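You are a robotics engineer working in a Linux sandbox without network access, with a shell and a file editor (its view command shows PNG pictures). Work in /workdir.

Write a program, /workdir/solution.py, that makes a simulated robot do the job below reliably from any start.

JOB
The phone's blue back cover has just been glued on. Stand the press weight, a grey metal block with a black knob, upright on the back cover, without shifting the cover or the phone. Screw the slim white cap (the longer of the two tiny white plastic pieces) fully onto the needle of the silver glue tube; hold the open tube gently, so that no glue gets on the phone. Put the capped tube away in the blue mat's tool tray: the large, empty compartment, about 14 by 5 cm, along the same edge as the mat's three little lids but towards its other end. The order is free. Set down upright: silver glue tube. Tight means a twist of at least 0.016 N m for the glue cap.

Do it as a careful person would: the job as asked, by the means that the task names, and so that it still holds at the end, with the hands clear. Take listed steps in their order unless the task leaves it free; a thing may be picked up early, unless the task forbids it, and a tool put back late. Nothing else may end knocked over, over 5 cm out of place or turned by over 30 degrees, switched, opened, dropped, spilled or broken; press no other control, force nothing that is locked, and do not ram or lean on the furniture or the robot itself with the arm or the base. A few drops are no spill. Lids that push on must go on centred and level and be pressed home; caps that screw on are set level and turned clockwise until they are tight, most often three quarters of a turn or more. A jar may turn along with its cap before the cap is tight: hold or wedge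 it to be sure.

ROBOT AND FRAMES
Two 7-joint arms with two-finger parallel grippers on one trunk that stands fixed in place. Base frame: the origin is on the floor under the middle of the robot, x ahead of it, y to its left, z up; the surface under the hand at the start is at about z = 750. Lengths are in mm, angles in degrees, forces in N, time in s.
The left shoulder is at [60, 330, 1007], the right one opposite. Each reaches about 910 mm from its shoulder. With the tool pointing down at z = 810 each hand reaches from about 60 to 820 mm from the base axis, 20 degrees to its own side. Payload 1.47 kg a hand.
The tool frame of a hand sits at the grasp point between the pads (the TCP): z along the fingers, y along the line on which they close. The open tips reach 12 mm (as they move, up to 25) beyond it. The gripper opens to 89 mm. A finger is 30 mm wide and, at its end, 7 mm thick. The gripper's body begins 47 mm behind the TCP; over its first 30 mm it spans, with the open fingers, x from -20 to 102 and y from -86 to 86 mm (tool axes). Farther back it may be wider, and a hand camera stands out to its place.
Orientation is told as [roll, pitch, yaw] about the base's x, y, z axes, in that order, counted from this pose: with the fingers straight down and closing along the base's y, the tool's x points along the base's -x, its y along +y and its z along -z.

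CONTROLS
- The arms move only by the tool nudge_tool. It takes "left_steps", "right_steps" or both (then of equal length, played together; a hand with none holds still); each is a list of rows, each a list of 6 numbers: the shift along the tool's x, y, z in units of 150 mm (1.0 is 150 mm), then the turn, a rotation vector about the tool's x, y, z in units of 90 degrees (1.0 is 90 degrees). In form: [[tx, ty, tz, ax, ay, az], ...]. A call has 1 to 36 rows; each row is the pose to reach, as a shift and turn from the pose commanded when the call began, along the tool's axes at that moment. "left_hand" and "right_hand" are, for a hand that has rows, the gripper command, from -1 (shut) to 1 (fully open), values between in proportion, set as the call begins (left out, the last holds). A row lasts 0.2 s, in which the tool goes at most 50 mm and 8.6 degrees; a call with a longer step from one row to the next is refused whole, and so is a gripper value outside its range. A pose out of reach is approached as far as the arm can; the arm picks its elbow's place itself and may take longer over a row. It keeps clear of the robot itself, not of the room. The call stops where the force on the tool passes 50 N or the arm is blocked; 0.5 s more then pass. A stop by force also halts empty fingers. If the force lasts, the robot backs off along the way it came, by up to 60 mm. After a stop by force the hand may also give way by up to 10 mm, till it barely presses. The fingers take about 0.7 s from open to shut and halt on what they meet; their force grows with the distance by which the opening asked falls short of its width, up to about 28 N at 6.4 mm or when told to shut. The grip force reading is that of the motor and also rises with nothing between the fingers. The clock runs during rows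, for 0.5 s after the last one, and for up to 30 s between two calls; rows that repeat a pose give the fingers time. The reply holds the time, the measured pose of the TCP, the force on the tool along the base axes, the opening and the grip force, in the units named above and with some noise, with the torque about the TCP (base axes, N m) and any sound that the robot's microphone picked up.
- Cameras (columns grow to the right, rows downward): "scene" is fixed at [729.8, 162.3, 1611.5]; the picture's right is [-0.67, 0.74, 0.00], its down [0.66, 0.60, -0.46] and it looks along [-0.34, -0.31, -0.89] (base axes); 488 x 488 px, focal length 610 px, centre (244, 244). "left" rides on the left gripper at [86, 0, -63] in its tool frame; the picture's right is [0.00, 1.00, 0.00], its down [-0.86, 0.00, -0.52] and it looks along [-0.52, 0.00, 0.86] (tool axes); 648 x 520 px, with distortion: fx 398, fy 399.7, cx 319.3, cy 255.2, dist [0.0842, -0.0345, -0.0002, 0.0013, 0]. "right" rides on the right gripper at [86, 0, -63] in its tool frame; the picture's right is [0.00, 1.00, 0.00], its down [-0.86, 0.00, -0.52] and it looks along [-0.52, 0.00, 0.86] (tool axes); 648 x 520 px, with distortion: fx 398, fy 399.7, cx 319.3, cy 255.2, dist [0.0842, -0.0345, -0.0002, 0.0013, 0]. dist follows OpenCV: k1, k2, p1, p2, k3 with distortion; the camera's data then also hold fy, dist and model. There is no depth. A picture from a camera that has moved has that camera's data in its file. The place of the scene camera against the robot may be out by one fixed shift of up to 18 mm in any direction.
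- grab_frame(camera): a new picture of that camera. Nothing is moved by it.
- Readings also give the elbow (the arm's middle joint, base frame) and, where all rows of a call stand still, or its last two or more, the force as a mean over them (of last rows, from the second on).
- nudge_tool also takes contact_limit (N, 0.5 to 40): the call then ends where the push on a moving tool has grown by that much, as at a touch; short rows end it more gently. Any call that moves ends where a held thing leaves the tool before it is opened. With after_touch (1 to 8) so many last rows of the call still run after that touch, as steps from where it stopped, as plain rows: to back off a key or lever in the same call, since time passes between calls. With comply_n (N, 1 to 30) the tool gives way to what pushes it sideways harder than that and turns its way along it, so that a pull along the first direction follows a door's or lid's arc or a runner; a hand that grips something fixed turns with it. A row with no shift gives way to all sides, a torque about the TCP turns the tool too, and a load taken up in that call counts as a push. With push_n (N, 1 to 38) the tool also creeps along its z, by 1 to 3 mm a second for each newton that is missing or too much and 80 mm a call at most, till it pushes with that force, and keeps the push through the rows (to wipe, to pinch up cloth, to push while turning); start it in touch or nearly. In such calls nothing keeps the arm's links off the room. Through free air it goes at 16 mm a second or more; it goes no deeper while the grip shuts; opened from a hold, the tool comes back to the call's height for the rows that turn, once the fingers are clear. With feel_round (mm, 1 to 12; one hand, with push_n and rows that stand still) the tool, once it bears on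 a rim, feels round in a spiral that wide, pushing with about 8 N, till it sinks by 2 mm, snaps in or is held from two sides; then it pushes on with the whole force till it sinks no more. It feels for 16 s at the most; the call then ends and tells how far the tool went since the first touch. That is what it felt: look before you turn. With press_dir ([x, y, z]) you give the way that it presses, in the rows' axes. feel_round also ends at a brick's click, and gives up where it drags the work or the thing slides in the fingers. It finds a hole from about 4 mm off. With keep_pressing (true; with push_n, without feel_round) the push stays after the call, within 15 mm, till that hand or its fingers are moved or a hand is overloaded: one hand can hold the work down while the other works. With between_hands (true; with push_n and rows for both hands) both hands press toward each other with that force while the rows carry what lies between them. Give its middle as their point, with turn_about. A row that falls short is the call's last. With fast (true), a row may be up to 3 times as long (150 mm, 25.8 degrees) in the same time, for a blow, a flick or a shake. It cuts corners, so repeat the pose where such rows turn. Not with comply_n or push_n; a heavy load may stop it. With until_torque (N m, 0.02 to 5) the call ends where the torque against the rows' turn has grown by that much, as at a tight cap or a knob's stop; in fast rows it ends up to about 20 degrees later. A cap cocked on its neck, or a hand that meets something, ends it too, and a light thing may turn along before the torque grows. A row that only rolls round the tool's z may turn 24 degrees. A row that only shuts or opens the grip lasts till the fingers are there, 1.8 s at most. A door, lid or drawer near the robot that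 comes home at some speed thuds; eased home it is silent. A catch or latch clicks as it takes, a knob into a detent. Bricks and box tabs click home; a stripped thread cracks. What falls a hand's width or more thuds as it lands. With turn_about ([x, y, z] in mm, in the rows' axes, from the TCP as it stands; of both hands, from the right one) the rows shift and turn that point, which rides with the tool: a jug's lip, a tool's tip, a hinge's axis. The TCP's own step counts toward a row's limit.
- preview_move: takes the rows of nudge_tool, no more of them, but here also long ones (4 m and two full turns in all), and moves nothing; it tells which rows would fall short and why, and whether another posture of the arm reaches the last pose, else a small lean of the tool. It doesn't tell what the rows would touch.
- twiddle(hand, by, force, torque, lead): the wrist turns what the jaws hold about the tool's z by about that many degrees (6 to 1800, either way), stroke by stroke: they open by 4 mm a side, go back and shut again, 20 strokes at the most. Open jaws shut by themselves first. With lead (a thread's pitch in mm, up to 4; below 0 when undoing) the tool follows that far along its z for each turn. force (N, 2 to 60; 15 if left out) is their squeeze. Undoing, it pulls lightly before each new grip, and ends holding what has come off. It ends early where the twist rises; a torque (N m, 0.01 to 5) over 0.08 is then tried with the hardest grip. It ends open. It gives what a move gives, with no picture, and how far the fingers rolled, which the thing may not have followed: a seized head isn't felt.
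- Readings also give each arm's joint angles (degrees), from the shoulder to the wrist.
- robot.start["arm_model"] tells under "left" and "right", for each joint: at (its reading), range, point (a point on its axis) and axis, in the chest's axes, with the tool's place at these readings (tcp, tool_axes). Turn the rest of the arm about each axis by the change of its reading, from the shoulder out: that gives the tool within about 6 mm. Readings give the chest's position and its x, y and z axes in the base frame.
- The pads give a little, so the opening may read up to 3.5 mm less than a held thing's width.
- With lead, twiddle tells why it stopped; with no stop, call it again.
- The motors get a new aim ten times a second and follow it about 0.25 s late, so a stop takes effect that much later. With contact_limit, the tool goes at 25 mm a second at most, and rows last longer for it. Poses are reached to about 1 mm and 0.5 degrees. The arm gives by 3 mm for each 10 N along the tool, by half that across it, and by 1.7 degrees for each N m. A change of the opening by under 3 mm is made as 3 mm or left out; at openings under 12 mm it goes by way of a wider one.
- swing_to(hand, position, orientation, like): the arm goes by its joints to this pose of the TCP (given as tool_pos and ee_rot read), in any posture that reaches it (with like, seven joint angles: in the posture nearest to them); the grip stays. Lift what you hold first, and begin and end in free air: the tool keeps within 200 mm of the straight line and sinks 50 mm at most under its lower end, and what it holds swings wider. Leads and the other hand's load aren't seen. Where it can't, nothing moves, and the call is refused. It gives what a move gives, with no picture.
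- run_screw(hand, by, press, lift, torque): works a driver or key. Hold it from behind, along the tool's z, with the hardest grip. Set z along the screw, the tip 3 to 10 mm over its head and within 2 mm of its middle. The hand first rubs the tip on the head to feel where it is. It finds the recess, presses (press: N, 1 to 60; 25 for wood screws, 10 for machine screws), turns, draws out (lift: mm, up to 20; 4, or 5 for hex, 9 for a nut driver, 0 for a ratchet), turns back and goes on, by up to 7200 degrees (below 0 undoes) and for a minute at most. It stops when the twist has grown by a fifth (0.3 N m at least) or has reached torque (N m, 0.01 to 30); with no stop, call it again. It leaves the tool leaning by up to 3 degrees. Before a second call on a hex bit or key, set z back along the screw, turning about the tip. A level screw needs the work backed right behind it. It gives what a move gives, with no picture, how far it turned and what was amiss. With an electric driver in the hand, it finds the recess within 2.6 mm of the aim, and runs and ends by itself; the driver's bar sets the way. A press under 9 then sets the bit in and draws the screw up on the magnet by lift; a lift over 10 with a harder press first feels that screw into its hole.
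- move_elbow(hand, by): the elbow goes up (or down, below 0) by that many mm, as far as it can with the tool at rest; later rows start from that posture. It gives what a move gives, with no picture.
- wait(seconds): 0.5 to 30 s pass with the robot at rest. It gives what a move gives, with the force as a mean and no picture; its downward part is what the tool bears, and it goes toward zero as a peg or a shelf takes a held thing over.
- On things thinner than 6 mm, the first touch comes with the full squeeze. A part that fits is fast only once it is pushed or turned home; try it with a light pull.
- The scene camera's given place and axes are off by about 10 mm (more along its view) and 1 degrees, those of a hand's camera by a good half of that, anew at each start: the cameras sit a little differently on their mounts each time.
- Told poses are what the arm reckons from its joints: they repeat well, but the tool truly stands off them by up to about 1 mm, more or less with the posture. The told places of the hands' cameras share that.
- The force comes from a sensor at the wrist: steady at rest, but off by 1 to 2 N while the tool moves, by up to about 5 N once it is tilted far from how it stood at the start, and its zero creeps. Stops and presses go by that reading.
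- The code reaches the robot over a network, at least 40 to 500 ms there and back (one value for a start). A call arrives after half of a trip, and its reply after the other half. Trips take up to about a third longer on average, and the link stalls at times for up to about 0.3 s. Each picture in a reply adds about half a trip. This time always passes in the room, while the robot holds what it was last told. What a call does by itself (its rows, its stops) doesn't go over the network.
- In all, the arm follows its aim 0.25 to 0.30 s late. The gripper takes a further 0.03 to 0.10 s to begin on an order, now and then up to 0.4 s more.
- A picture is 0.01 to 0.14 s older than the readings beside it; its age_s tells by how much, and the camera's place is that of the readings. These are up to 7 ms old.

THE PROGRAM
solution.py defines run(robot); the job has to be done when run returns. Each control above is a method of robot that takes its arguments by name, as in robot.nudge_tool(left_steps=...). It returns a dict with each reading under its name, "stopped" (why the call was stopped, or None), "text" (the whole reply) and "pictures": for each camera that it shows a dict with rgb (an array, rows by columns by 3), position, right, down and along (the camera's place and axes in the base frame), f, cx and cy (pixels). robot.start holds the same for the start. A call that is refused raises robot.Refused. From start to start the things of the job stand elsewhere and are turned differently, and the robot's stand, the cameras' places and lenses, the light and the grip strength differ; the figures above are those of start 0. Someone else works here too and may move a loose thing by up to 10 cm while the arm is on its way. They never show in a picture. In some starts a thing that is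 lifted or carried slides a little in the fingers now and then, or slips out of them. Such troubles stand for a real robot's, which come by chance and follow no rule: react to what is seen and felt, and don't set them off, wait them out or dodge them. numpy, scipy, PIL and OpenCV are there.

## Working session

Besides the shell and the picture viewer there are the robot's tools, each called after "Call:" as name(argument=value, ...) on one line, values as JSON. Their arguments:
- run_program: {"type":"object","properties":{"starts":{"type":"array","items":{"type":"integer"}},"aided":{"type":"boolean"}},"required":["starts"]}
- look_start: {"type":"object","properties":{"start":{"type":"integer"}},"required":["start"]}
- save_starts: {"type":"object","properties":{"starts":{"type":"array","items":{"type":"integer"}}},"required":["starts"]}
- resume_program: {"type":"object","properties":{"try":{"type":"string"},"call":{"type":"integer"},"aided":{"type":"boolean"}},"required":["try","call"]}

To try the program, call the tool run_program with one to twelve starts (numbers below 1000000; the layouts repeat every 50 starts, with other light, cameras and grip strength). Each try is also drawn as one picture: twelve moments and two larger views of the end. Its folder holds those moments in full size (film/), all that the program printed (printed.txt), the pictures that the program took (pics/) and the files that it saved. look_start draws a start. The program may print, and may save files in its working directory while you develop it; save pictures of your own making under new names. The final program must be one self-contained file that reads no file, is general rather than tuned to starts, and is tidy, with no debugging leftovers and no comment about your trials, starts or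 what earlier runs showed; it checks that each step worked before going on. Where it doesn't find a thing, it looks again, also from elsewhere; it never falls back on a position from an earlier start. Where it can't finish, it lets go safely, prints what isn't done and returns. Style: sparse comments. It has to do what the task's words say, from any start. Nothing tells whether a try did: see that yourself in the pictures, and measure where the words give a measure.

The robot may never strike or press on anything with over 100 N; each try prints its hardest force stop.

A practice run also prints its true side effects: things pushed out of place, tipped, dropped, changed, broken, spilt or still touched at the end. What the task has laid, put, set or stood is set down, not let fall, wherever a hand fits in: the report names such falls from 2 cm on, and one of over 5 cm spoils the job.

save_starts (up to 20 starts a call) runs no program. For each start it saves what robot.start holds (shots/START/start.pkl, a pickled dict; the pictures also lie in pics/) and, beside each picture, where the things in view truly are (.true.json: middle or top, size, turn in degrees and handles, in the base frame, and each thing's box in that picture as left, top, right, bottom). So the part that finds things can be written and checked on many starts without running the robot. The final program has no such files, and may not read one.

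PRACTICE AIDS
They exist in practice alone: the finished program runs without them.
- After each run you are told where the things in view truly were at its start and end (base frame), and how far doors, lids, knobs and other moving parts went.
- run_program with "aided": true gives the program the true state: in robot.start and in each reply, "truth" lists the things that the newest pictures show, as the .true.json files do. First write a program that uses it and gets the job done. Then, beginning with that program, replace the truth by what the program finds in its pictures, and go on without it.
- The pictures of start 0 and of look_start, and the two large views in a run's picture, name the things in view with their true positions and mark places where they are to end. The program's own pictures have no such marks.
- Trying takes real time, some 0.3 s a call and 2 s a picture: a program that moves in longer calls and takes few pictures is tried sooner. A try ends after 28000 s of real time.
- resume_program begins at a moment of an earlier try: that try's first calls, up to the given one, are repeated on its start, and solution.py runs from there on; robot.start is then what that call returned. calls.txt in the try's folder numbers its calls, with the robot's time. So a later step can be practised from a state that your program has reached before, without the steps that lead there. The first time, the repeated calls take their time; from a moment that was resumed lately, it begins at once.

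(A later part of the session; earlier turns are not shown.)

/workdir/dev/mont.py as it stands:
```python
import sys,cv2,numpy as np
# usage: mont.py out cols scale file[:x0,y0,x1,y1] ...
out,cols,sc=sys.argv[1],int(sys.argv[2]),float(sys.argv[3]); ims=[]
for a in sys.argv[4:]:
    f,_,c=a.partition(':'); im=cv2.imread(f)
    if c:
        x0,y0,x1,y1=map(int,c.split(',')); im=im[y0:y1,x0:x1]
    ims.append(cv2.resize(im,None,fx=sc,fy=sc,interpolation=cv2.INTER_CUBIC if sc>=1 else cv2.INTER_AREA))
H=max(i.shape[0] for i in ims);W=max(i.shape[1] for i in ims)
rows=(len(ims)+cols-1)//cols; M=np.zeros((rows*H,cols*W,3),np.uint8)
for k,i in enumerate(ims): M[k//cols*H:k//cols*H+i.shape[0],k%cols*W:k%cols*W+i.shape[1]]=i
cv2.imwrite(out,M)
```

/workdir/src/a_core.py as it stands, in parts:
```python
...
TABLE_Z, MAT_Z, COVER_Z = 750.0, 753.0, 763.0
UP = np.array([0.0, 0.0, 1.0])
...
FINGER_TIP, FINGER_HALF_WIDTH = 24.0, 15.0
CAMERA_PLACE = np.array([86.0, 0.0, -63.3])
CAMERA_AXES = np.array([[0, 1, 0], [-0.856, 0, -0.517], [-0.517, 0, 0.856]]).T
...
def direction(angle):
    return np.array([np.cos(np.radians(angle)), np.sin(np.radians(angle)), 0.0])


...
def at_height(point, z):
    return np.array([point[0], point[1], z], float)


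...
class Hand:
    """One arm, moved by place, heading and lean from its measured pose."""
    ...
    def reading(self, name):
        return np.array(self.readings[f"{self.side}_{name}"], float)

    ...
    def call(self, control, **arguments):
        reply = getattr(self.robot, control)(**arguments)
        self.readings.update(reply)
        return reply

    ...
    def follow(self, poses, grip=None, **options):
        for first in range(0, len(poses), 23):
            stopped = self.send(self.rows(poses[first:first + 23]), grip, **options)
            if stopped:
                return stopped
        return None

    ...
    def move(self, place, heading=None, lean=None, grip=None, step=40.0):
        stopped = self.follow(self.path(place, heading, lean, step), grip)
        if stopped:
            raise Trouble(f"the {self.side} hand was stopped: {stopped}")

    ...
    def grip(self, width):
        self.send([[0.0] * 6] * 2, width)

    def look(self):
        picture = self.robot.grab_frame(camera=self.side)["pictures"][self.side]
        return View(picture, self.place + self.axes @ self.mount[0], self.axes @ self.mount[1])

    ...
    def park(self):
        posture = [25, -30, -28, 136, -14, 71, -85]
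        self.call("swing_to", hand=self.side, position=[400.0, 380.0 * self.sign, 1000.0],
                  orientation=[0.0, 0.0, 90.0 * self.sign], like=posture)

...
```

```bash
cd /workdir; cat dev/explib.py; for i in 2 3 4 5 6; do echo "--- e$i"; cat dev/e$i.py; done
```

```text
import numpy as np, cv2, pickle, time
from scipy.spatial.transform import Rotation as Rot
R0 = np.diag([-1.0, 1.0, -1.0])
def ori(r,p,y): return Rot.from_euler('xyz',[r,p,y],degrees=True).as_matrix() @ R0
def rpy(R): return Rot.from_matrix(R @ R0).as_euler('xyz',degrees=True)
class Bot:
    def __init__(s, robot):
        s.r=robot; s.last=dict(robot.start); s.cmd={}
        for h in ('left','right'): s.cmd[h]=s.pose(h)
        s.log=[]
    def pose(s,h): return np.array(s.last[h+'_tool_pos'],float), ori(*s.last[h+'_ee_rot'])
    def take(s,rep):
        s.last.update(rep); return rep
    def rows(s,h,p,R,speed=40,turn=8,n=None):
        p0,Ra=s.cmd[h]
        d=Ra.T@(np.array(p,float)-p0); w=Rot.from_matrix(Ra.T@R).as_rotvec(degrees=True)
        if n is None: n=int(max(1,np.ceil(np.linalg.norm(d)/speed),np.ceil(np.linalg.norm(w)/turn)))
        return [list(d*k/n/150)+list(w*k/n/90) for k in range(1,n+1)]
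    def go(s,h,p=None,R=None,grip=None,speed=40,turn=8,hold=0,**kw):
        if p is None: p=s.cmd[h][0]
        if R is None: R=s.cmd[h][1]
        rows=s.rows(h,p,R,speed,turn)
        if len(rows)+hold>36: rows=s.rows(h,p,R,n=36-hold)
        rows+= [rows[-1]]*hold
        a={h+'_steps':[[float(x) for x in r] for r in rows]}
        if grip is not None: a[h+'_hand']=float(np.clip(grip/44.4-1,-1,1))
        rep=s.take(s.r.nudge_tool(**a,**kw))
        s.cmd[h]=(np.array(p,float),R)
        if not rep['stopped'] and np.linalg.norm(s.pose(h)[0]-p)>2.5: print('  short',np.round(s.pose(h)[0]-p,1),extra(rep))
        if rep['stopped'] or kw.get('push_n') or kw.get('comply_n') or np.linalg.norm(s.pose(h)[0]-p)>10:
            print('  stopped',str(rep['stopped'])[:200],np.round(s.pose(h)[0]-p,1),extra(rep)); s.cmd[h]=s.pose(h)
        return rep
    def say(s,tag,h):
        L=s.last
        print(tag,'t',L['clock'],h,L[h+'_tool_pos'],L[h+'_ee_rot'],'F',L[h+'_ft_force'],'T',L[h+'_ft_torque'],'w',L[h+'_width'],'g',L[h+'_finger_force'],'q',L[h+'_joint angles'])
    def snap(s,c,name):
        rep=s.take(s.r.grab_frame(camera=c)); p=rep['pictures'][c]
        cv2.imwrite(name+'.png',p['rgb'][:,:,::-1]); return rep
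def thing(rep,n):
    for t in rep['truth']:
        if t['name']==n: return t
def tr(rep,n):
    t=thing(rep,n)
    return None if t is None else {k:v for k,v in t.items() if k not in('name','size','box')}
def gentle(b,h,w0,target=7):
    w=w0
    while True:
        b.go(h,grip=w,hold=3); L=b.last; print('   cmd',w,L[h+'_width'],L[h+'_finger_force'])
        if L[h+'_width']-w>0.5: break
        w-=3
    w=L[h+'_width']-2.4
    b.go(h,grip=w+6,hold=2); b.go(h,grip=w,hold=4); L=b.last; print('   cmd',w,L[h+'_width'],L[h+'_finger_force'])
    return w
def extra(rep):
    return [l for l in rep['text'].split('\n') if not l.startswith(('left_','right_','clock','chest','stopped')) and 'joints allow' not in l]

def tube_axes(t):
    a=np.radians(t['yaw']); return np.array(t['centre']), np.array([np.sin(a),-np.cos(a),0])
def gentle(b,h,w=31.0):
    for k in range(12):
        b.go(h,grip=w+5,hold=1); b.go(h,grip=w,hold=3); F=b.last[h+'_finger_force']
        print('   gentle %.1f'%w,b.last[h+'_width'],F)
        if F<0.6: w-=0.8
        elif F<2.8: w-=0.35
        elif F>4.6: w+=0.3
        else: return w
def short(rep,n):
    t=thing(rep,n)
    return None if t is None else (n,t['centre'],t['yaw'],t['tilt'],t['foot_top_z'])
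def pivot(b,h,local,target,R,**kw):
    return b.go(h,np.array(target)-R@np.array(local),R,**kw)
--- e2
def tr(rep,n):
    t=thing(rep,n); 
    return None if t is None else {k:v for k,v in t.items() if k not in('name','size','box')}
def run(robot):
    b=Bot(robot)
    for w,lean in [(0,0),(0,15),(0,30),(0,45),(14,0),(14,30),(40,0),(40,30)]:
        b.go('left',[410,80,800],ori(0,lean,90),grip=w)
        b.go('left',[410,80,787])
        b.go('left',[410,80,760],speed=1.5,contact_limit=1.5)
        b.take(robot.wait(seconds=0.5))
        L=b.last; print('probe',w,lean,L['left_tool_pos'],L['left_ft_force'],L['left_width'])
        b.go('left',[410,80,800])
    b.go('left',[450,250,950],ori(0,0,0))
    n=np.array([np.cos(np.radians(81)),np.sin(np.radians(81)),0]); c=np.array([501,-112,766.])
    R=ori(0,30,-99)
    P=c+n*15+np.array([0,0,3])-R[:,2]*14
    b.go('right',P+[0,0,60],R,grip=50); b.say('above','right')
    b.go('right',P,speed=10); b.say('at','right'); b.snap('right','a0')
    for w in (36,33,30,27,24,21,18):
        rep=b.go('right',grip=w,hold=5); b.say('w%d'%w,'right'); print(tr(rep,'glue tube'))
        b.take(robot.wait(seconds=2)); b.snap('right','b%d'%(99-w))
    print(b.last['text'][-400:])
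--- e3
def run(robot):
    b=Bot(robot)
    b.go('left',[450,300,950])
    n=np.array([np.cos(np.radians(81)),np.sin(np.radians(81)),0]); c=np.array([501,-112,766.])
    R=ori(0,-20,-99)
    P=c+n*15; P[2]=782
    b.go('right',P+[0,0,60],R,grip=50); b.say('above','right')
    b.go('right',P,speed=10); b.say('at','right'); b.snap('right','a0')
    w=gentle(b,'right',36)
    b.take(robot.wait(seconds=1)); b.say('before','right')
    b.go('right',P+[0,0,30],speed=10); b.take(robot.wait(seconds=1)); b.say('lifted','right'); print(tr(b.snap('right','a1'),'glue tube'))
    R2=ori(0,70,-99)
    Q=np.array([430,-130,860.])
    b.go('right',Q,R2,turn=5); b.say('turned','right'); print(tr(b.snap('right','a2'),'glue tube'))
    b.go('left',[430,-10,800],ori(0,-35,-90+360-180+0)) if 0 else None
    b.go('right',Q-[0,0,30]); 
    b.go('right',Q-[0,0,70],speed=1.5,contact_limit=1.0); b.say('touch','right'); print(tr(b.snap('right','a3'),'glue tube'))
    b.go('right',grip=w+4,hold=4); print(tr(b.snap('right','a4'),'glue tube'))
    b.go('right',grip=60,hold=4); print(tr(b.snap('right','a5'),'glue tube'))
    b.go('right',b.cmd['right'][0]-R2[:,2]*70,speed=10); print(tr(b.snap('right','a6'),'glue tube'))
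    b.take(robot.wait(seconds=3)); print(tr(b.snap('scene','a7'),'glue tube'))
--- e4
def run(robot):
    b=Bot(robot)
    b.go('left',[450,300,950])
    n=np.array([np.cos(np.radians(81)),np.sin(np.radians(81)),0]); c=np.array([501.5,-112,766.])
    R=ori(0,0,-99)
    P=c+n*20; P[2]=780
    b.go('right',P+[0,0,60],R,grip=50)
    b.go('right',P,speed=10)
    for w in (31.6,31.2,30.8,30.4,30.2,30.0,29.8,29.6,29.4,29.2):
        b.go('right',grip=38,hold=1); b.go('right',grip=w,hold=3); f0=b.last['right_finger_force']
        fs=[]
        for k in range(3):
            b.take(robot.wait(seconds=5)); fs.append(b.last['right_finger_force'])
        print('hold',w,b.last['right_width'],f0,fs); b.snap('right','b%03d'%(400-w*10))
    for rear in (25,20,15,10,5,0,-5,-10,-15,-20,-25,-30,-35,-40,-45,-50):
        P=c+n*(rear+15); P[2]=780
        b.go('right',grip=52,hold=1); b.go('right',P,speed=10)
        w=np.floor(33.3-rear*0.2)+6
        while True:
            b.go('right',grip=w,hold=2); L=b.last
            if L['right_width']-w>0.5: break
            w-=3
        print('rear',rear,'cmd',w,L['right_width'],L['right_finger_force'])
    b.go('right',grip=52,hold=1)
--- e5
def run(robot):
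    b=Bot(robot)
    b.go('left',[450,300,950])
    n=np.array([np.cos(np.radians(81)),np.sin(np.radians(81)),0]); c=np.array([501.5,-112,766.])
    R=ori(0,0,-99)
    P=c+n*(-45-15); P[2]=783
    b.go('right',P+[0,0,60],R,grip=56)
    b.go('right',P,speed=10)
    for w in (42.5,42,41.5,41,40.5,40,39,38,36,33):
        b.go('right',P,grip=50,hold=1); b.go('right',grip=w,hold=4); f0=b.last['right_finger_force']
        b.take(robot.wait(seconds=6)); z0=b.last['right_ft_force'][2]
        print('hold',w,b.last['right_width'],f0,b.last['right_finger_force']); rep=b.snap('right','b%03d'%(500-w*10))
        b.go('right',P+[0,0,10],speed=4,hold=2); print('   lift',b.last['right_ft_force'][2]-z0,b.last['right_ft_torque'],tr(b.last,'glue tube'))
        b.go('right',P,speed=4)
    b.go('right',grip=52,hold=1)
    b.go('right',P+[0,0,40]+n*40); b.snap('right','c')
--- e6
def run(robot):
    b=Bot(robot)
    b.go('left',[450,300,950])
    c,n=tube_axes(thing(robot.start,'glue tube')); c[0]+=0.5
    R=ori(0,-20,-99)
    P=c+n*15; P[2]=783
    b.go('right',P+[0,0,60],R,grip=50)
    b.go('right',P,speed=10)
    for w in np.arange(32.4,29.1,-0.3):
        b.go('right',grip=37,hold=2); rep=b.go('right',grip=w,hold=4); f0=b.last['right_finger_force']; w0=b.last['right_width']
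        b.go('right',P+[0,0,25],ori(0,-5,-99),speed=8,turn=5); t=tr(b.last,'glue tube')
        b.take(robot.wait(seconds=8))
        print('hold %.1f'%w,w0,b.last['right_width'],f0,b.last['right_finger_force'],t['centre'],t['tilt'],tr(b.last,'glue tube')['centre'],tr(b.last,'glue tube')['tilt'],b.last['right_ft_force']); 
        b.go('right',P,R,speed=8,turn=5)
        b.snap('right','b%03d'%round(400-w*10))
    b.go('right',grip=52,hold=1)
    b.go('right',P+[0,0,40])
```

```bash
cd /workdir; rm -f pics/m.png; python3 dev/mont.py pics/m.png 3 0.66 runs/025_start13/pics/015_right.png runs/025_start13/pics/018_right.png runs/025_start13/pics/022_right.png runs/024_start0/pics/018_right.png runs/024_start0/pics/021_right.png runs/024_start0/pics/027_right.png runs/025_start35/pics/027_right.png runs/025_start35/pics/030_right.png runs/025_start35/pics/036_right.png 2>&1 | tail -1; for i in 7 8 9 10 11 12 13 14; do echo "--- e$i"; cat dev/e$i.py; done | cut -c1-220
```

```text
--- e7
def run(robot):
    b=Bot(robot)
    b.go('left',[450,300,950])
    for h in (60,30,None):
        c,n=tube_axes(thing(b.last,'glue tube')); c[0]+=0.5
        R=ori(0,-25,np.degrees(np.arctan2(n[1],n[0]))-180)
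        P=c+n*18; P[2]=783
        b.go('right',P+[0,0,h or 0],R,grip=50 if h else 40,speed=40 if h else 10)
    b.go('right',grip=28.4,hold=3); b.say('grip','right')
    b.go('right',P+[0,0,25]-n*15,speed=10)
    Q=np.array([430,-100,850.])
    b.go('right',Q,ori(0,65,-90),turn=5); print(short(b.last,'glue tube'))
    b.go('right',Q-[0,0,60],speed=1.5,contact_limit=1.0); b.say('touch','right'); print(short(b.last,'glue tube'))
    b.go('right',grip=55,hold=4)
    b.go('right',b.cmd['right'][0]+[0,-90,20],speed=15); t=thing(b.snap('right','a'),'glue tube'); print(t)
    c,m=tube_axes(thing(robot.start,'glue cap'))
    R=ori(0,45,95)
    P=c+m*17; P[2]=753+27.6+0.8
    b.go('left',P+[0,0,50],R,grip=24)
    b.go('left',P,speed=10); b.snap('left','b')
    b.go('left',grip=0,hold=5); b.say('cap','left'); print(short(b.last,'glue cap'))
    b.go('left',P+[0,0,40],speed=10);  print(short(b.snap('left','c'),'glue cap'))
    b.go('left',[430,60,900],ori(0,0,45))
    b.go('left',[407,-85,915],ori(0,-45,0)); b.say('over','left');  print(short(b.snap('left','d'),'glue cap'),short(b.snap('right','e'),'glue tube'))
--- e8
def run(robot):
    b=Bot(robot)
    b.go('left',[450,300,950])
    c,n=tube_axes(thing(robot.start,'glue tube')); c[0]+=0.5
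    R=ori(0,-25,-99)
    P=c+n*18; P[2]=783
    b.go('right',P+[0,0,60],R,grip=50)
    b.go('right',P,speed=10)
    h='right'
    for w in (31,30.2,29.85,29.5,29.15,28.35,28,27.2):
        b.go(h,grip=w+5,hold=1); print('open',b.last['right_width'])
        b.go(h,grip=w,hold=0); L=b.last; print(w,L['clock'],L['right_width'],L['right_finger_force'],L['right_ft_force'])
        for k in range(2):
            b.take(robot.wait(seconds=0.5)); L=b.last; print(w,L['clock'],L['right_width'],L['right_finger_force'],L['right_ft_force'])
        print({k:v for k,v in thing(b.snap('right','b%03d'%round(400-w*10)),'glue tube').items() if k!='name'})
--- e9
def sweep(b,robot,h,ws,op):
    for w in ws:
        b.go(h,grip=op,hold=2)
        b.go(h,grip=w,hold=0); out=[(b.last[h+'_width'],b.last[h+'_finger_force'])]
        for k in range(3):
            b.take(robot.wait(seconds=0.5)); out.append((b.last[h+'_width'],b.last[h+'_finger_force']))
        print('cmd',w,out)
    b.go(h,grip=op+10,hold=2)
def run(robot):
    b=Bot(robot)
    b.go('left',[450,300,950])
    t=thing(robot.start,'press weight'); yaw=(t['yaw']+180)%180-180
    P=np.array(t['centre']); P[2]=786
    b.go('right',P+[0,0,60],ori(0,0,yaw),grip=70); b.go('right',P,speed=10)
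    sweep(b,robot,'right',[48,47.5,47.2,46.9,46.6,46.3,46,45.5,45,44,43],55)
    b.go('right',P+[0,0,60])
    c,n=tube_axes(thing(robot.start,'glue tube')); c[0]+=0.5
    R=ori(0,-25,-99)
    P=c+n*18; P[2]=783
    b.go('right',P+[0,0,60],R,grip=50)
    b.go('right',P,speed=10)
    sweep(b,robot,'right',[28.0,28.3,28.6,28.8,29.0,29.2,29.4],37)
    R=ori(0,-20,-99)
    P=c+n*8; P[2]=783
    b.go('right',P,R,speed=10)
    sweep(b,robot,'right',[32.6,32.3,32,31.7,31.4,31.1,30.8,30.5,30.2],39)
--- e10
def both(b,tag):
    b.snap('left',tag+'l'); c=short(b.last,'glue cap'); b.snap('right',tag+'r'); print(tag,c,short(b.last,'glue tube'))
def run(robot):
    b=Bot(robot)
    b.go('right',[430,-175,850],ori(0,50,-90))
    p=b.cmd['left'][0]+[0.8,1.0,0]
    b.go('left',p); both(b,'a')
    b.go('left',p-[0,0,18],speed=3,contact_limit=1.0); both(b,'b'); b.say('b','left')
    b.go('left',p-[0,0,26],speed=1,contact_limit=1.0); both(b,'c'); b.say('c','left')
    b.go('left',p-[0,0,45],speed=1,contact_limit=1.5); both(b,'d'); b.say('d','left')
    b.go('left',grip=24,hold=4); both(b,'e')
--- e11
def full(rep,n):
    t=thing(rep,n)
    return None if t is None else {k:v for k,v in t.items() if k not in('size','box')}
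def both(b,tag):
    b.snap('right',tag+'r'); print(tag,full(b.last,'glue cap'),short(b.last,'glue tube'))
def run(robot):
    b=Bot(robot)
    p=b.cmd['left'][0]
    b.go('left',p+[-10,0,40],speed=10)
    b.go('right',[430,-215,815],ori(0,80,-90))
    both(b,'a')
    c=np.array(thing(b.last,'glue cap')['centre'])
    b.go('left',[c[0],c[1],900],ori(0,0,90),grip=20)
    b.go('left',[c[0],c[1],873],speed=10); both(b,'b'); b.snap('left','bl')
    for k in range(4):
        rep=b.take(robot.twiddle(hand='left',by=120,force=15,torque=0.02,lead=1.0))
        print(extra(rep),rep['stopped']); b.say('tw','left'); both(b,'t%d'%k)
--- e12
def rel(b):
    b.take(b.r.grab_frame(camera='right')); c=thing(b.last,'glue cap'); t=thing(b.last,'glue tube')
    return 'cap',c['centre'],c['yaw'],c['foot_top_z'],'tube',t['centre'],t['yaw'],t['tilt'],'rel',(t['yaw']-c['yaw'])%360
def run(robot):
    b=Bot(robot)
    p=b.cmd['left'][0]
    for s in range(3):
        b.go('left',R=ori(0,0,250),turn=8) if s==0 else None
        if s:
            b.go('left',grip=18,hold=2)
            b.take(robot.nudge_tool(left_steps=[[0,0,0,0,0,-k*24/90] for k in range(1,11)])); b.cmd['left']=b.pose('left')
        b.go('left',grip=0,hold=3); b.say('grip','left'); print(rel(b))
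        for k in range(6):
            rep=b.take(robot.nudge_tool(left_steps=[[0,0,0,0,0,j*10/90] for j in (1,2,3,4,4,4,4,4)],push_n=4,until_torque=0.06,keep_pressing=True)); L=b.last
            print(s,k,L['left_tool_pos'],L['left_ee_rot'][2],L['left_ft_force'],L['left_ft_torque'],rep['stopped'],extra(rep) if k==0 else [x for x in extra(rep) if 'sound' in x or 'heard' in x],rel(b))
            if rep['stopped']: b.snap('right','stop'); return
        b.cmd['left']=b.pose('left')
--- e13
def rel(b):
    b.take(b.r.grab_frame(camera='right')); c=thing(b.last,'glue cap'); t=thing(b.last,'glue tube')
    return c['yaw'],c['foot_top_z'],t['yaw'],t['tilt'],'rel',(t['yaw']-c['yaw'])%360
def run(robot):
    b=Bot(robot)
    def step(a,push):
        rep=b.take(robot.nudge_tool(left_steps=[[0,0,0,0,0,a/90]]*5,push_n=push,keep_pressing=True)); L=b.last
        print(a,push,L['left_tool_pos'][2],L['left_ee_rot'][2],L['left_ft_force'][2],L['left_ft_torque'][2],rep['stopped'],[x for x in extra(rep)],rel(b))
    for k in range(10): step(4,6)
    for k in range(4): step(4,12)
    for k in range(6): step(5,20)
--- e14
def run(robot):
    b=Bot(robot); h='right'
    b.go('left',[450,300,950])
    for hh in (40,0):
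        c,n=tube_axes(thing(b.snap('right','x') if hh==0 else b.last,'glue tube'))
        R=ori(0,-25,np.degrees(np.arctan2(n[1],n[0]))-180)
        P=c+n*25; P[2]=783
        b.go(h,P+[0,0,hh],R,grip=46,speed=40 if hh else 10)
    b.go(h,grip=30.5,hold=2); print(b.last['right_width'],b.last['right_finger_force'])
    b.go(h,P-n*40,speed=4); b.snap(h,'drag'); c2,n2=tube_axes(thing(b.last,'glue tube')); print(short(b.last,'glue tube'),(b.pose(h)[0]-c2)@n,b.last['right_width'],b.last['right_finger_force'])
    for w in (28.3,28.6,28.8,28.9,29.0,29.1,29.2,29.3,29.4,29.6,29.3,29.2,29.1,29.0,28.9,28.8):
        b.go(h,grip=37,hold=1)
        b.go(h,grip=w,hold=0); out=[(b.last[h+'_width'],b.last[h+'_finger_force'])]
        for k in range(2):
            b.take(robot.wait(seconds=0.5)); out.append((b.last[h+'_width'],b.last[h+'_finger_force']))
        print('cmd',w,out)
    b.go(h,grip=46,hold=1); b.go(h,P-n*40+[0,0,40],ori(0,20,-99)); b.snap(h,'end')
```

View /workdir/pics/m.png

```text
The path /workdir/pics/m.png does not exist. Please provide a valid path.
```

```bash
cd /workdir; ls runs/025_start13/pics | grep png | head -14 | tr '\n' ' '; python3 dev/mont.py pics/m.png 3 0.66 runs/025_start13/pics/015_right.png runs/025_start13/pics/018_right.png runs/025_start13/pics/021_right.png runs/024_start0/pics/018_right.png runs/024_start0/pics/021_right.png runs/024_start0/pics/027_right.png runs/025_start35/pics/027_right.png runs/025_start35/pics/030_right.png runs/025_start35/pics/036_right.png 2>&1 | tail -1
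```

```text
000_left.png 000_right.png 000_scene.png 004_left.png 007_right.png 008_scene.png 010_right.png 013_right.png 015_right.png 018_right.png 021_right.png 026_right.png 028_right.png 032_right.png 
```

View /workdir/pics/m.png

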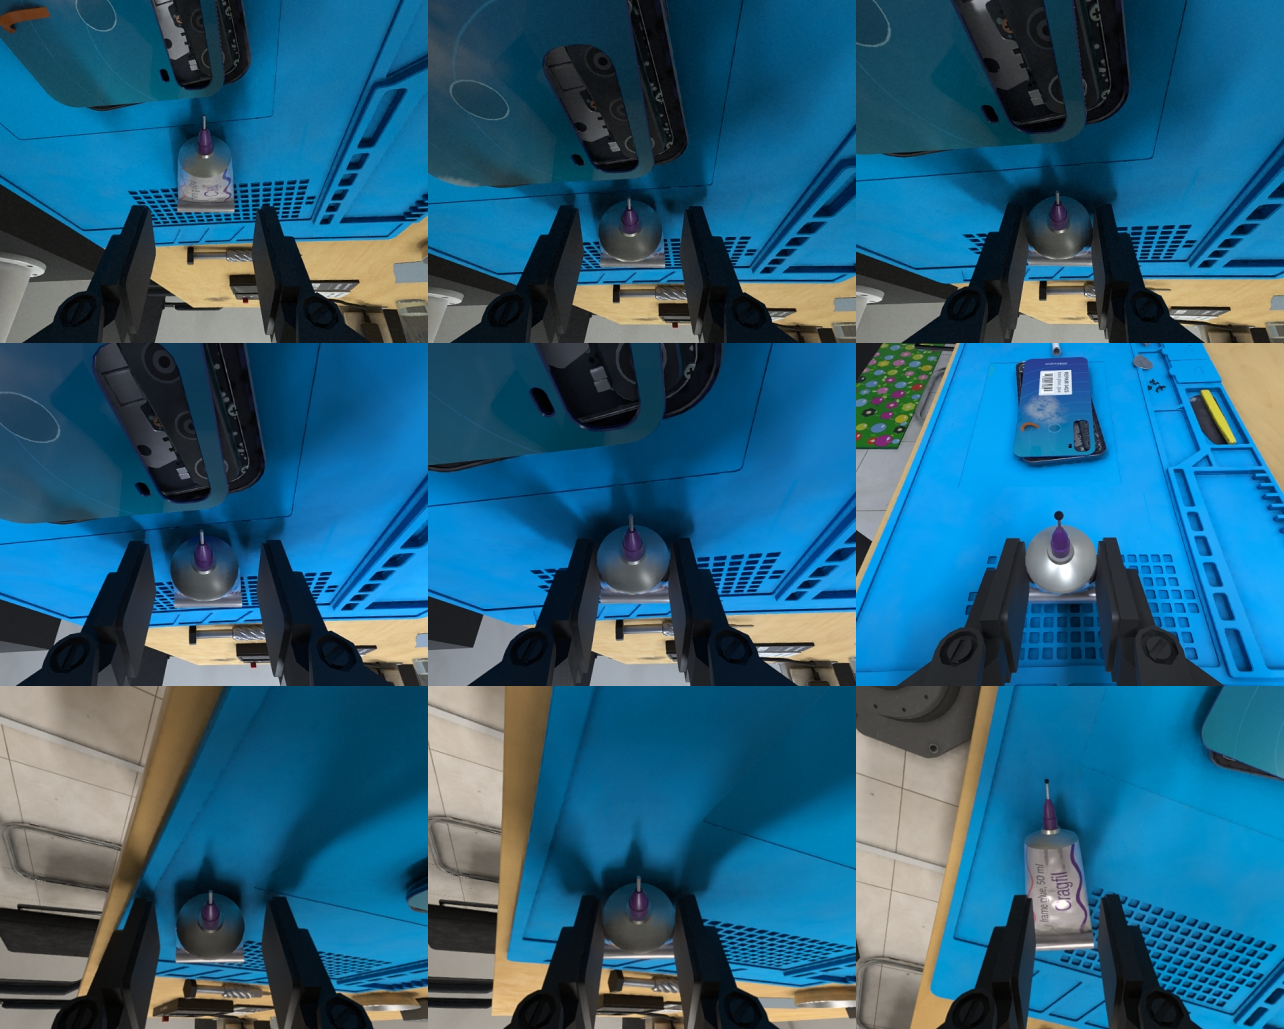

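```bash
cd /workdir; ls runs/025_start33/pics runs/025_start28/pics | grep png | tr '\n' ' '; rm -f pics/m.png; python3 dev/mont.py pics/m.png 3 0.66 runs/025_start33/pics/004_left.png runs/025_start33/pics/006_left.png runs/025_start33/pics/008_left.png  runs/025_start35/pics/005_left.png runs/025_start35/pics/007_left.png runs/025_start28/pics/004_left.png 2>&1 | tail -1
```

```text
000_left.png 000_right.png 000_scene.png 005_left.png 007_left.png 009_right.png 010_scene.png 000_left.png 000_right.png 000_scene.png 005_left.png 007_left.png 009_left.png 
```

View /workdir/pics/m.png

```text
The path /workdir/pics/m.png does not exist. Please provide a valid path.
```

```bash
cd /workdir; rm -f pics/m.png; python3 dev/mont.py pics/m.png 3 0.66 runs/025_start33/pics/005_left.png runs/025_start33/pics/007_left.png runs/025_start33/pics/009_left.png  runs/025_start35/pics/005_left.png runs/025_start35/pics/007_left.png runs/025_start28/pics/005_left.png 2>&1 | tail -1; cat runs/025_start33/calls.txt; cat runs/025_start33/pics/005_left.json
```

```text
1 2.1 s swing_to
2 4.2 s swing_to
3 5.1 s nudge_tool
4 5.3 s grab_frame
5 7.3 s nudge_tool
6 7.5 s grab_frame
7 10.1 s nudge_tool
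8 10.3 s grab_frame
{"position": [400.0, 292.9, 1063.9], "right": [-1.0, 0.0011, 0.0069], "down": [0.0046, 0.8554, 0.518], "along": [-0.0053, 0.518, -0.8554], "f": 398.0, "cx": 319.3, "cy": 255.2, "fy": 399.7, "dist": [0.0842, -0.0345, -0.0002, 0.0013, 0], "model": "radial", "age_s": 0.116}
```

View /workdir/pics/m.png

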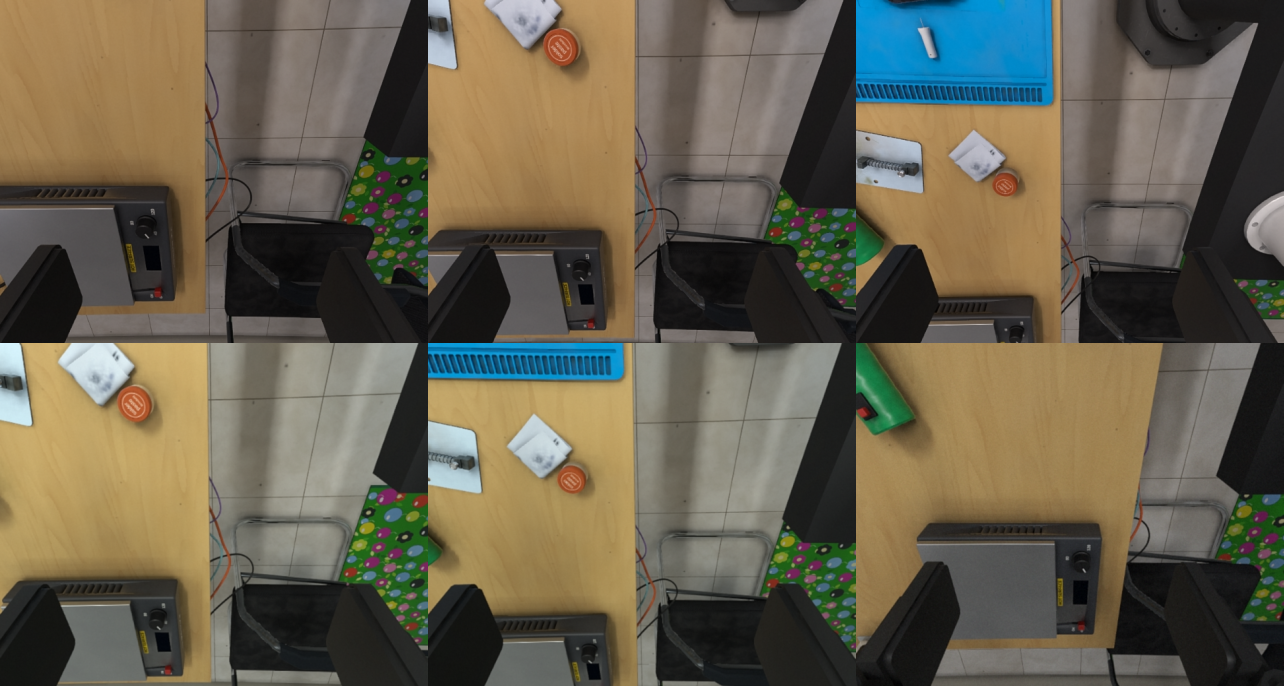

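```bash
cd /workdir; cat > dev/xlib.py <<'EOF'

TR={}
class Spy:
    def __init__(s,r): s.r=r; s.start=r.start; s.Refused=r.Refused; s.keep(r.start)
    def keep(s,rep):
        for t in rep.get('truth',[]): TR[t['name']]=t
        return rep
    def __getattr__(s,n):
        return lambda **k: s.keep(getattr(s.r,n)(**k))
LOG=open('log.txt','w')
def brief(n):
    t=TR.get(n); return '%s y%d t%d'%([int(v) for v in t['centre']],t['yaw'],t['tilt']) if t else '-'
def note(tag,hand,*names,snap=True):
    if snap: hand.robot.grab_frame(camera=hand.side)
    print('%.0f'%hand.readings['clock'],tag[:90],hand.side[0],hand.place.round(1),'h%.0f l%.0f'%(hand.heading,hand.lean),'w',hand.width,'g',hand.squeeze,'F',hand.reading('ft_force'),'Tz',hand.reading('ft_torque')[2],'|',*[brief(n) for n in names or ['glue tube']],file=LOG,flush=True)
def setup(robot):
    robot=Spy(robot); rd=dict(robot.start); L,R=Hand(robot,'left',rd),Hand(robot,'right',rd)
    for h in (L,R): h.park(); h.mount=(CAMERA_PLACE,CAMERA_AXES)
    robot.grab_frame(camera='scene')
    return robot,L,R
def tube():
    t=TR['glue tube']; return np.array(t['centre']),t['yaw']-90
def fingers_below(lean): return FINGER_TIP*np.cos(np.radians(lean))+FINGER_HALF_WIDTH*abs(np.sin(np.radians(lean)))
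EOF
cat > dev/g1.py <<'EOF'
def run(robot):
    robot,L,hand=setup(robot)
    lean=-12
    for k in range(3):
        c,a=tube(); along=direction(a); grasp=at_height(c+20*along,MAT_Z+fingers_below(lean)+1)
        hand.move(grasp+(40,40,0)[k]*UP,a,lean,grip=46,step=(40,40,10)[k]); hand.look()
    hand.grip(30.5); note('pre',hand)
    print(hand.follow([(p,hand.axes) for p in np.linspace(hand.place,grasp-40*along,11)[1:]],contact_limit=3),file=LOG); note('dragged',hand)
    hand.move(grasp-45*along,step=6); note('dragged2',hand)
    # nozzle grip
    hand.grip(46); hand.move(hand.place+35*UP); hand.look()
    c,a=tube(); along=direction(a); g=at_height(c+(31+15)*along,MAT_Z+24+4)
    hand.move(g+30*UP,a,0,grip=30); hand.move(g,step=8); note('at nozzle',hand)
    hand.grip(0); note('shut',hand)
    hand.call('wait',seconds=5); note('5s',hand)
    for k in range(4):
        hand.move(hand.place+8*UP,step=4); note('lift',hand)
    hand.move(hand.place+50*UP,lean=45,step=10); note('45',hand)
    hand.call('wait',seconds=10); note('10s',hand)
    hand.move(g+30*UP,lean=0,step=10); hand.move(g,step=5); hand.grip(30); note('down',hand)
    hand.move(g+30*UP,lean=20); note('end',hand)
EOF
cat src/a_core.py dev/xlib.py dev/g1.py > solution.py
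```

```text
(no output)
```

Call:
run_program(starts=[13], aided=true)

```text
start 13: the program ran to its end; ended at 58 s after 43 calls; force stops 0; side effects: glue tube broken; picture: runs/026_start13/film.png
truly, at the start (base frame, mm): press weight middle [754.0, -25.0, 776.0], turned 96.0 degrees; phone back cover middle [384.0, 25.0, 762.0], turned -90.0 degrees; glue tube middle [401.0, -112.0, 766.0], turned 171.0 degrees; mat tool tray top [522.0, -137.0, 753.0], turned -90.0 degrees; precision screwdriver middle [420.0, -297.0, 757.0], turned 81.0 degrees; screwdriver swivel cap middle [355.0, -286.0, 759.0], turned to 0.0 degrees (shut 0.0, open 360.0); silicone repair mat middle [410.0, -31.0, 754.0], turned -90.0 degrees; sensor ribbon middle [362.0, -18.0, 762.0]; glue cap middle [383.0, 139.0, 757.0], turned -175.0 degrees; opened phone middle [384.0, 25.0, 757.0], turned -83.0 degrees; metal opening pick middle [485.0, 105.0, 755.0], turned -90.0 degrees; dispensing tip middle [493.0, 151.0, 756.0], turned -144.0 degrees; steel parts dish middle [635.0, -285.0, 758.0], turned -90.0 degrees; middle mat lid middle [535.0, 116.0, 759.0], turned to -0.0 degrees (shut 0.0, open 150.0); right mat lid middle [535.0, 74.0, 759.0], turned to -0.0 degrees (shut 0.0, open 150.0); yellow spudger middle [540.0, 3.0, 757.0], turned -90.0 degrees
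truly, at the end (base frame, mm): press weight middle [754.0, -25.0, 776.0], turned 96.0 degrees; phone back cover middle [384.0, 25.0, 762.0], turned -90.0 degrees; glue tube middle [395.0, -150.0, 766.0], turned 173.0 degrees; mat tool tray top [522.0, -137.0, 753.0], turned -90.0 degrees; silicone repair mat middle [410.0, -31.0, 754.0], turned -90.0 degrees; sensor ribbon middle [362.0, -18.0, 762.0]; opened phone middle [384.0, 25.0, 757.0], turned -83.0 degrees; plastic pry card middle [534.0, 3.0, 753.0], turned -90.0 degrees; yellow spudger middle [540.0, 3.0, 757.0], turned -90.0 degrees; screwdriver swivel cap middle [355.0, -286.0, 759.0], turned to 0.0 degrees (shut 0.0, open 360.0); precision screwdriver middle [420.0, -297.0, 757.0], turned 81.0 degrees; right mat lid middle [535.0, 74.0, 759.0], turned to -0.0 degrees (shut 0.0, open 150.0); metal opening pick middle [485.0, 105.0, 755.0], turned -90.0 degrees; stripper switch middle [538.0, 399.0, 801.0], slid to 0.0 (shut 0.0, open 8.0); glue cap middle [383.0, 139.0, 757.0], turned -175.0 degrees; holder thumb screw middle [446.0, 282.0, 772.0], turned to 0.0 degrees (shut 0.0, open 360.0)
truly, parts that move: screwdriver swivel cap turns from 0 (shut) to 360 (open) degrees: 0 at the start, 0 to 0 on the way, 0 at the end; middle mat lid turns from 0 (shut) to 150 (open) degrees: -0 at the start, -0 to -0 on the way, -0 at the end; right mat lid turns from 0 (shut) to 150 (open) degrees: -0 at the start, -0 to -0 on the way, -0 at the end; stripper switch slides from 0 (shut) to 8 (open) mm: 0 at the start, 0 to 0 on the way, 0 at the end; holder thumb screw turns from 0 (shut) to 360 (open) degrees: 0 at the start, 0 to 0 on the way, 0 at the end; holder backstop slides from 0 (shut) to 20 (open)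 mm: 0 at the start, 0 to 0 on the way, 0 at the end; sprung holder jaw slides from 0 (shut) to 24 (open) mm: -0 at the start, -0 to -0 on the way, -0 at the end; temperature dial turns from 0 (shut) to 240 (open) degrees: 0 at the start, 0 to 0 on the way, 0 at the end
```

```bash
cd /workdir; cat runs/026_start13/log.txt; rm -f pics/m.png; python3 dev/mont.py pics/m.png 4 1 $(ls runs/026_start13/pics/*right.png | tail -12 | sed 's/$/:170,160,480,460/') 2>&1 | tail -1
```

```text
12 pre r [403.6 -92.1 780.7] h81 l-12 w 31.6 g 3.4 F [ 0.2 -0.1  0.7] Tz -0.01 | [401, -112, 766] y171 t90
stopped in row 10 (right hand): the force on the tool changed by as much as was asked; the commanded pose now lies on the row's line, as far along as the tool got
15 dragged r [ 397.8 -131.   780.7] h81 l-12 w 31.6 g 2.7 F [0.  1.1 0.1] Tz 0.0 | [395, -151, 766] y171 t90
16 dragged2 r [ 396.2 -133.9  781.7] h81 l-12 w 32.0 g 4.2 F [-1.7  5.6  0.5] Tz -0.08 | [394, -152, 768] y172 t88
22 at nozzle r [ 399.1 -105.7  780.8] h83 l-0 w 29.6 g 0.1 F [0.  0.1 0. ] Tz 0.0 | [394, -151, 766] y173 t90
24 shut r [ 399.1 -105.8  780.9] h83 l-0 w 5.1 g 26.4 F [0.  0.1 0.1] Tz 0.0 | [394, -151, 766] y173 t90
30 5s r [ 399.1 -105.8  780.9] h83 l-0 w 4.7 g 26.3 F [0.  0.1 0. ] Tz 0.0 | [394, -151, 766] y173 t90
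31 lift r [ 399.4 -105.6  789.1] h83 l0 w 4.7 g 26.4 F [ 0.1 -0.1 -0.4] Tz 0.0 | [394, -151, 774] y173 t90
33 lift r [ 399.7 -105.5  796.8] h83 l-0 w 4.7 g 26.2 F [ 0.2  0.  -0.5] Tz -0.01 | [394, -151, 782] y173 t90
34 lift r [ 400.2 -105.4  805. ] h83 l-0 w 4.7 g 26.1 F [ 0.  -0.2 -0.4] Tz 0.0 | [395, -150, 790] y173 t90
36 lift r [ 399.6 -105.5  813.3] h83 l-0 w 4.7 g 26.4 F [ 0.1  0.1 -0.5] Tz 0.0 | [395, -151, 799] y173 t90
39 45 r [ 399.3 -106.1  862.8] h83 l45 w 4.7 g 25.9 F [ 0.  -0.1 -0.4] Tz 0.02 | [397, -128, 820] y173 t45
49 10s r [ 399.5 -106.   862.9] h83 l45 w 4.7 g 25.7 F [ 0.  -0.2 -0.3] Tz 0.02 | [398, -128, 820] y173 t45
56 down r [ 400.4 -105.   781.2] h83 l0 w 30.0 g 0.0 F [-0.1 -0.1  0.2] Tz 0.0 | [395, -150, 766] y173 t90
58 end r [ 399.6 -105.6  811.2] h83 l20 w 30.0 g 0.1 F [0.2 0.  0.1] Tz 0.02 | [395, -150, 766] y173 t90
```

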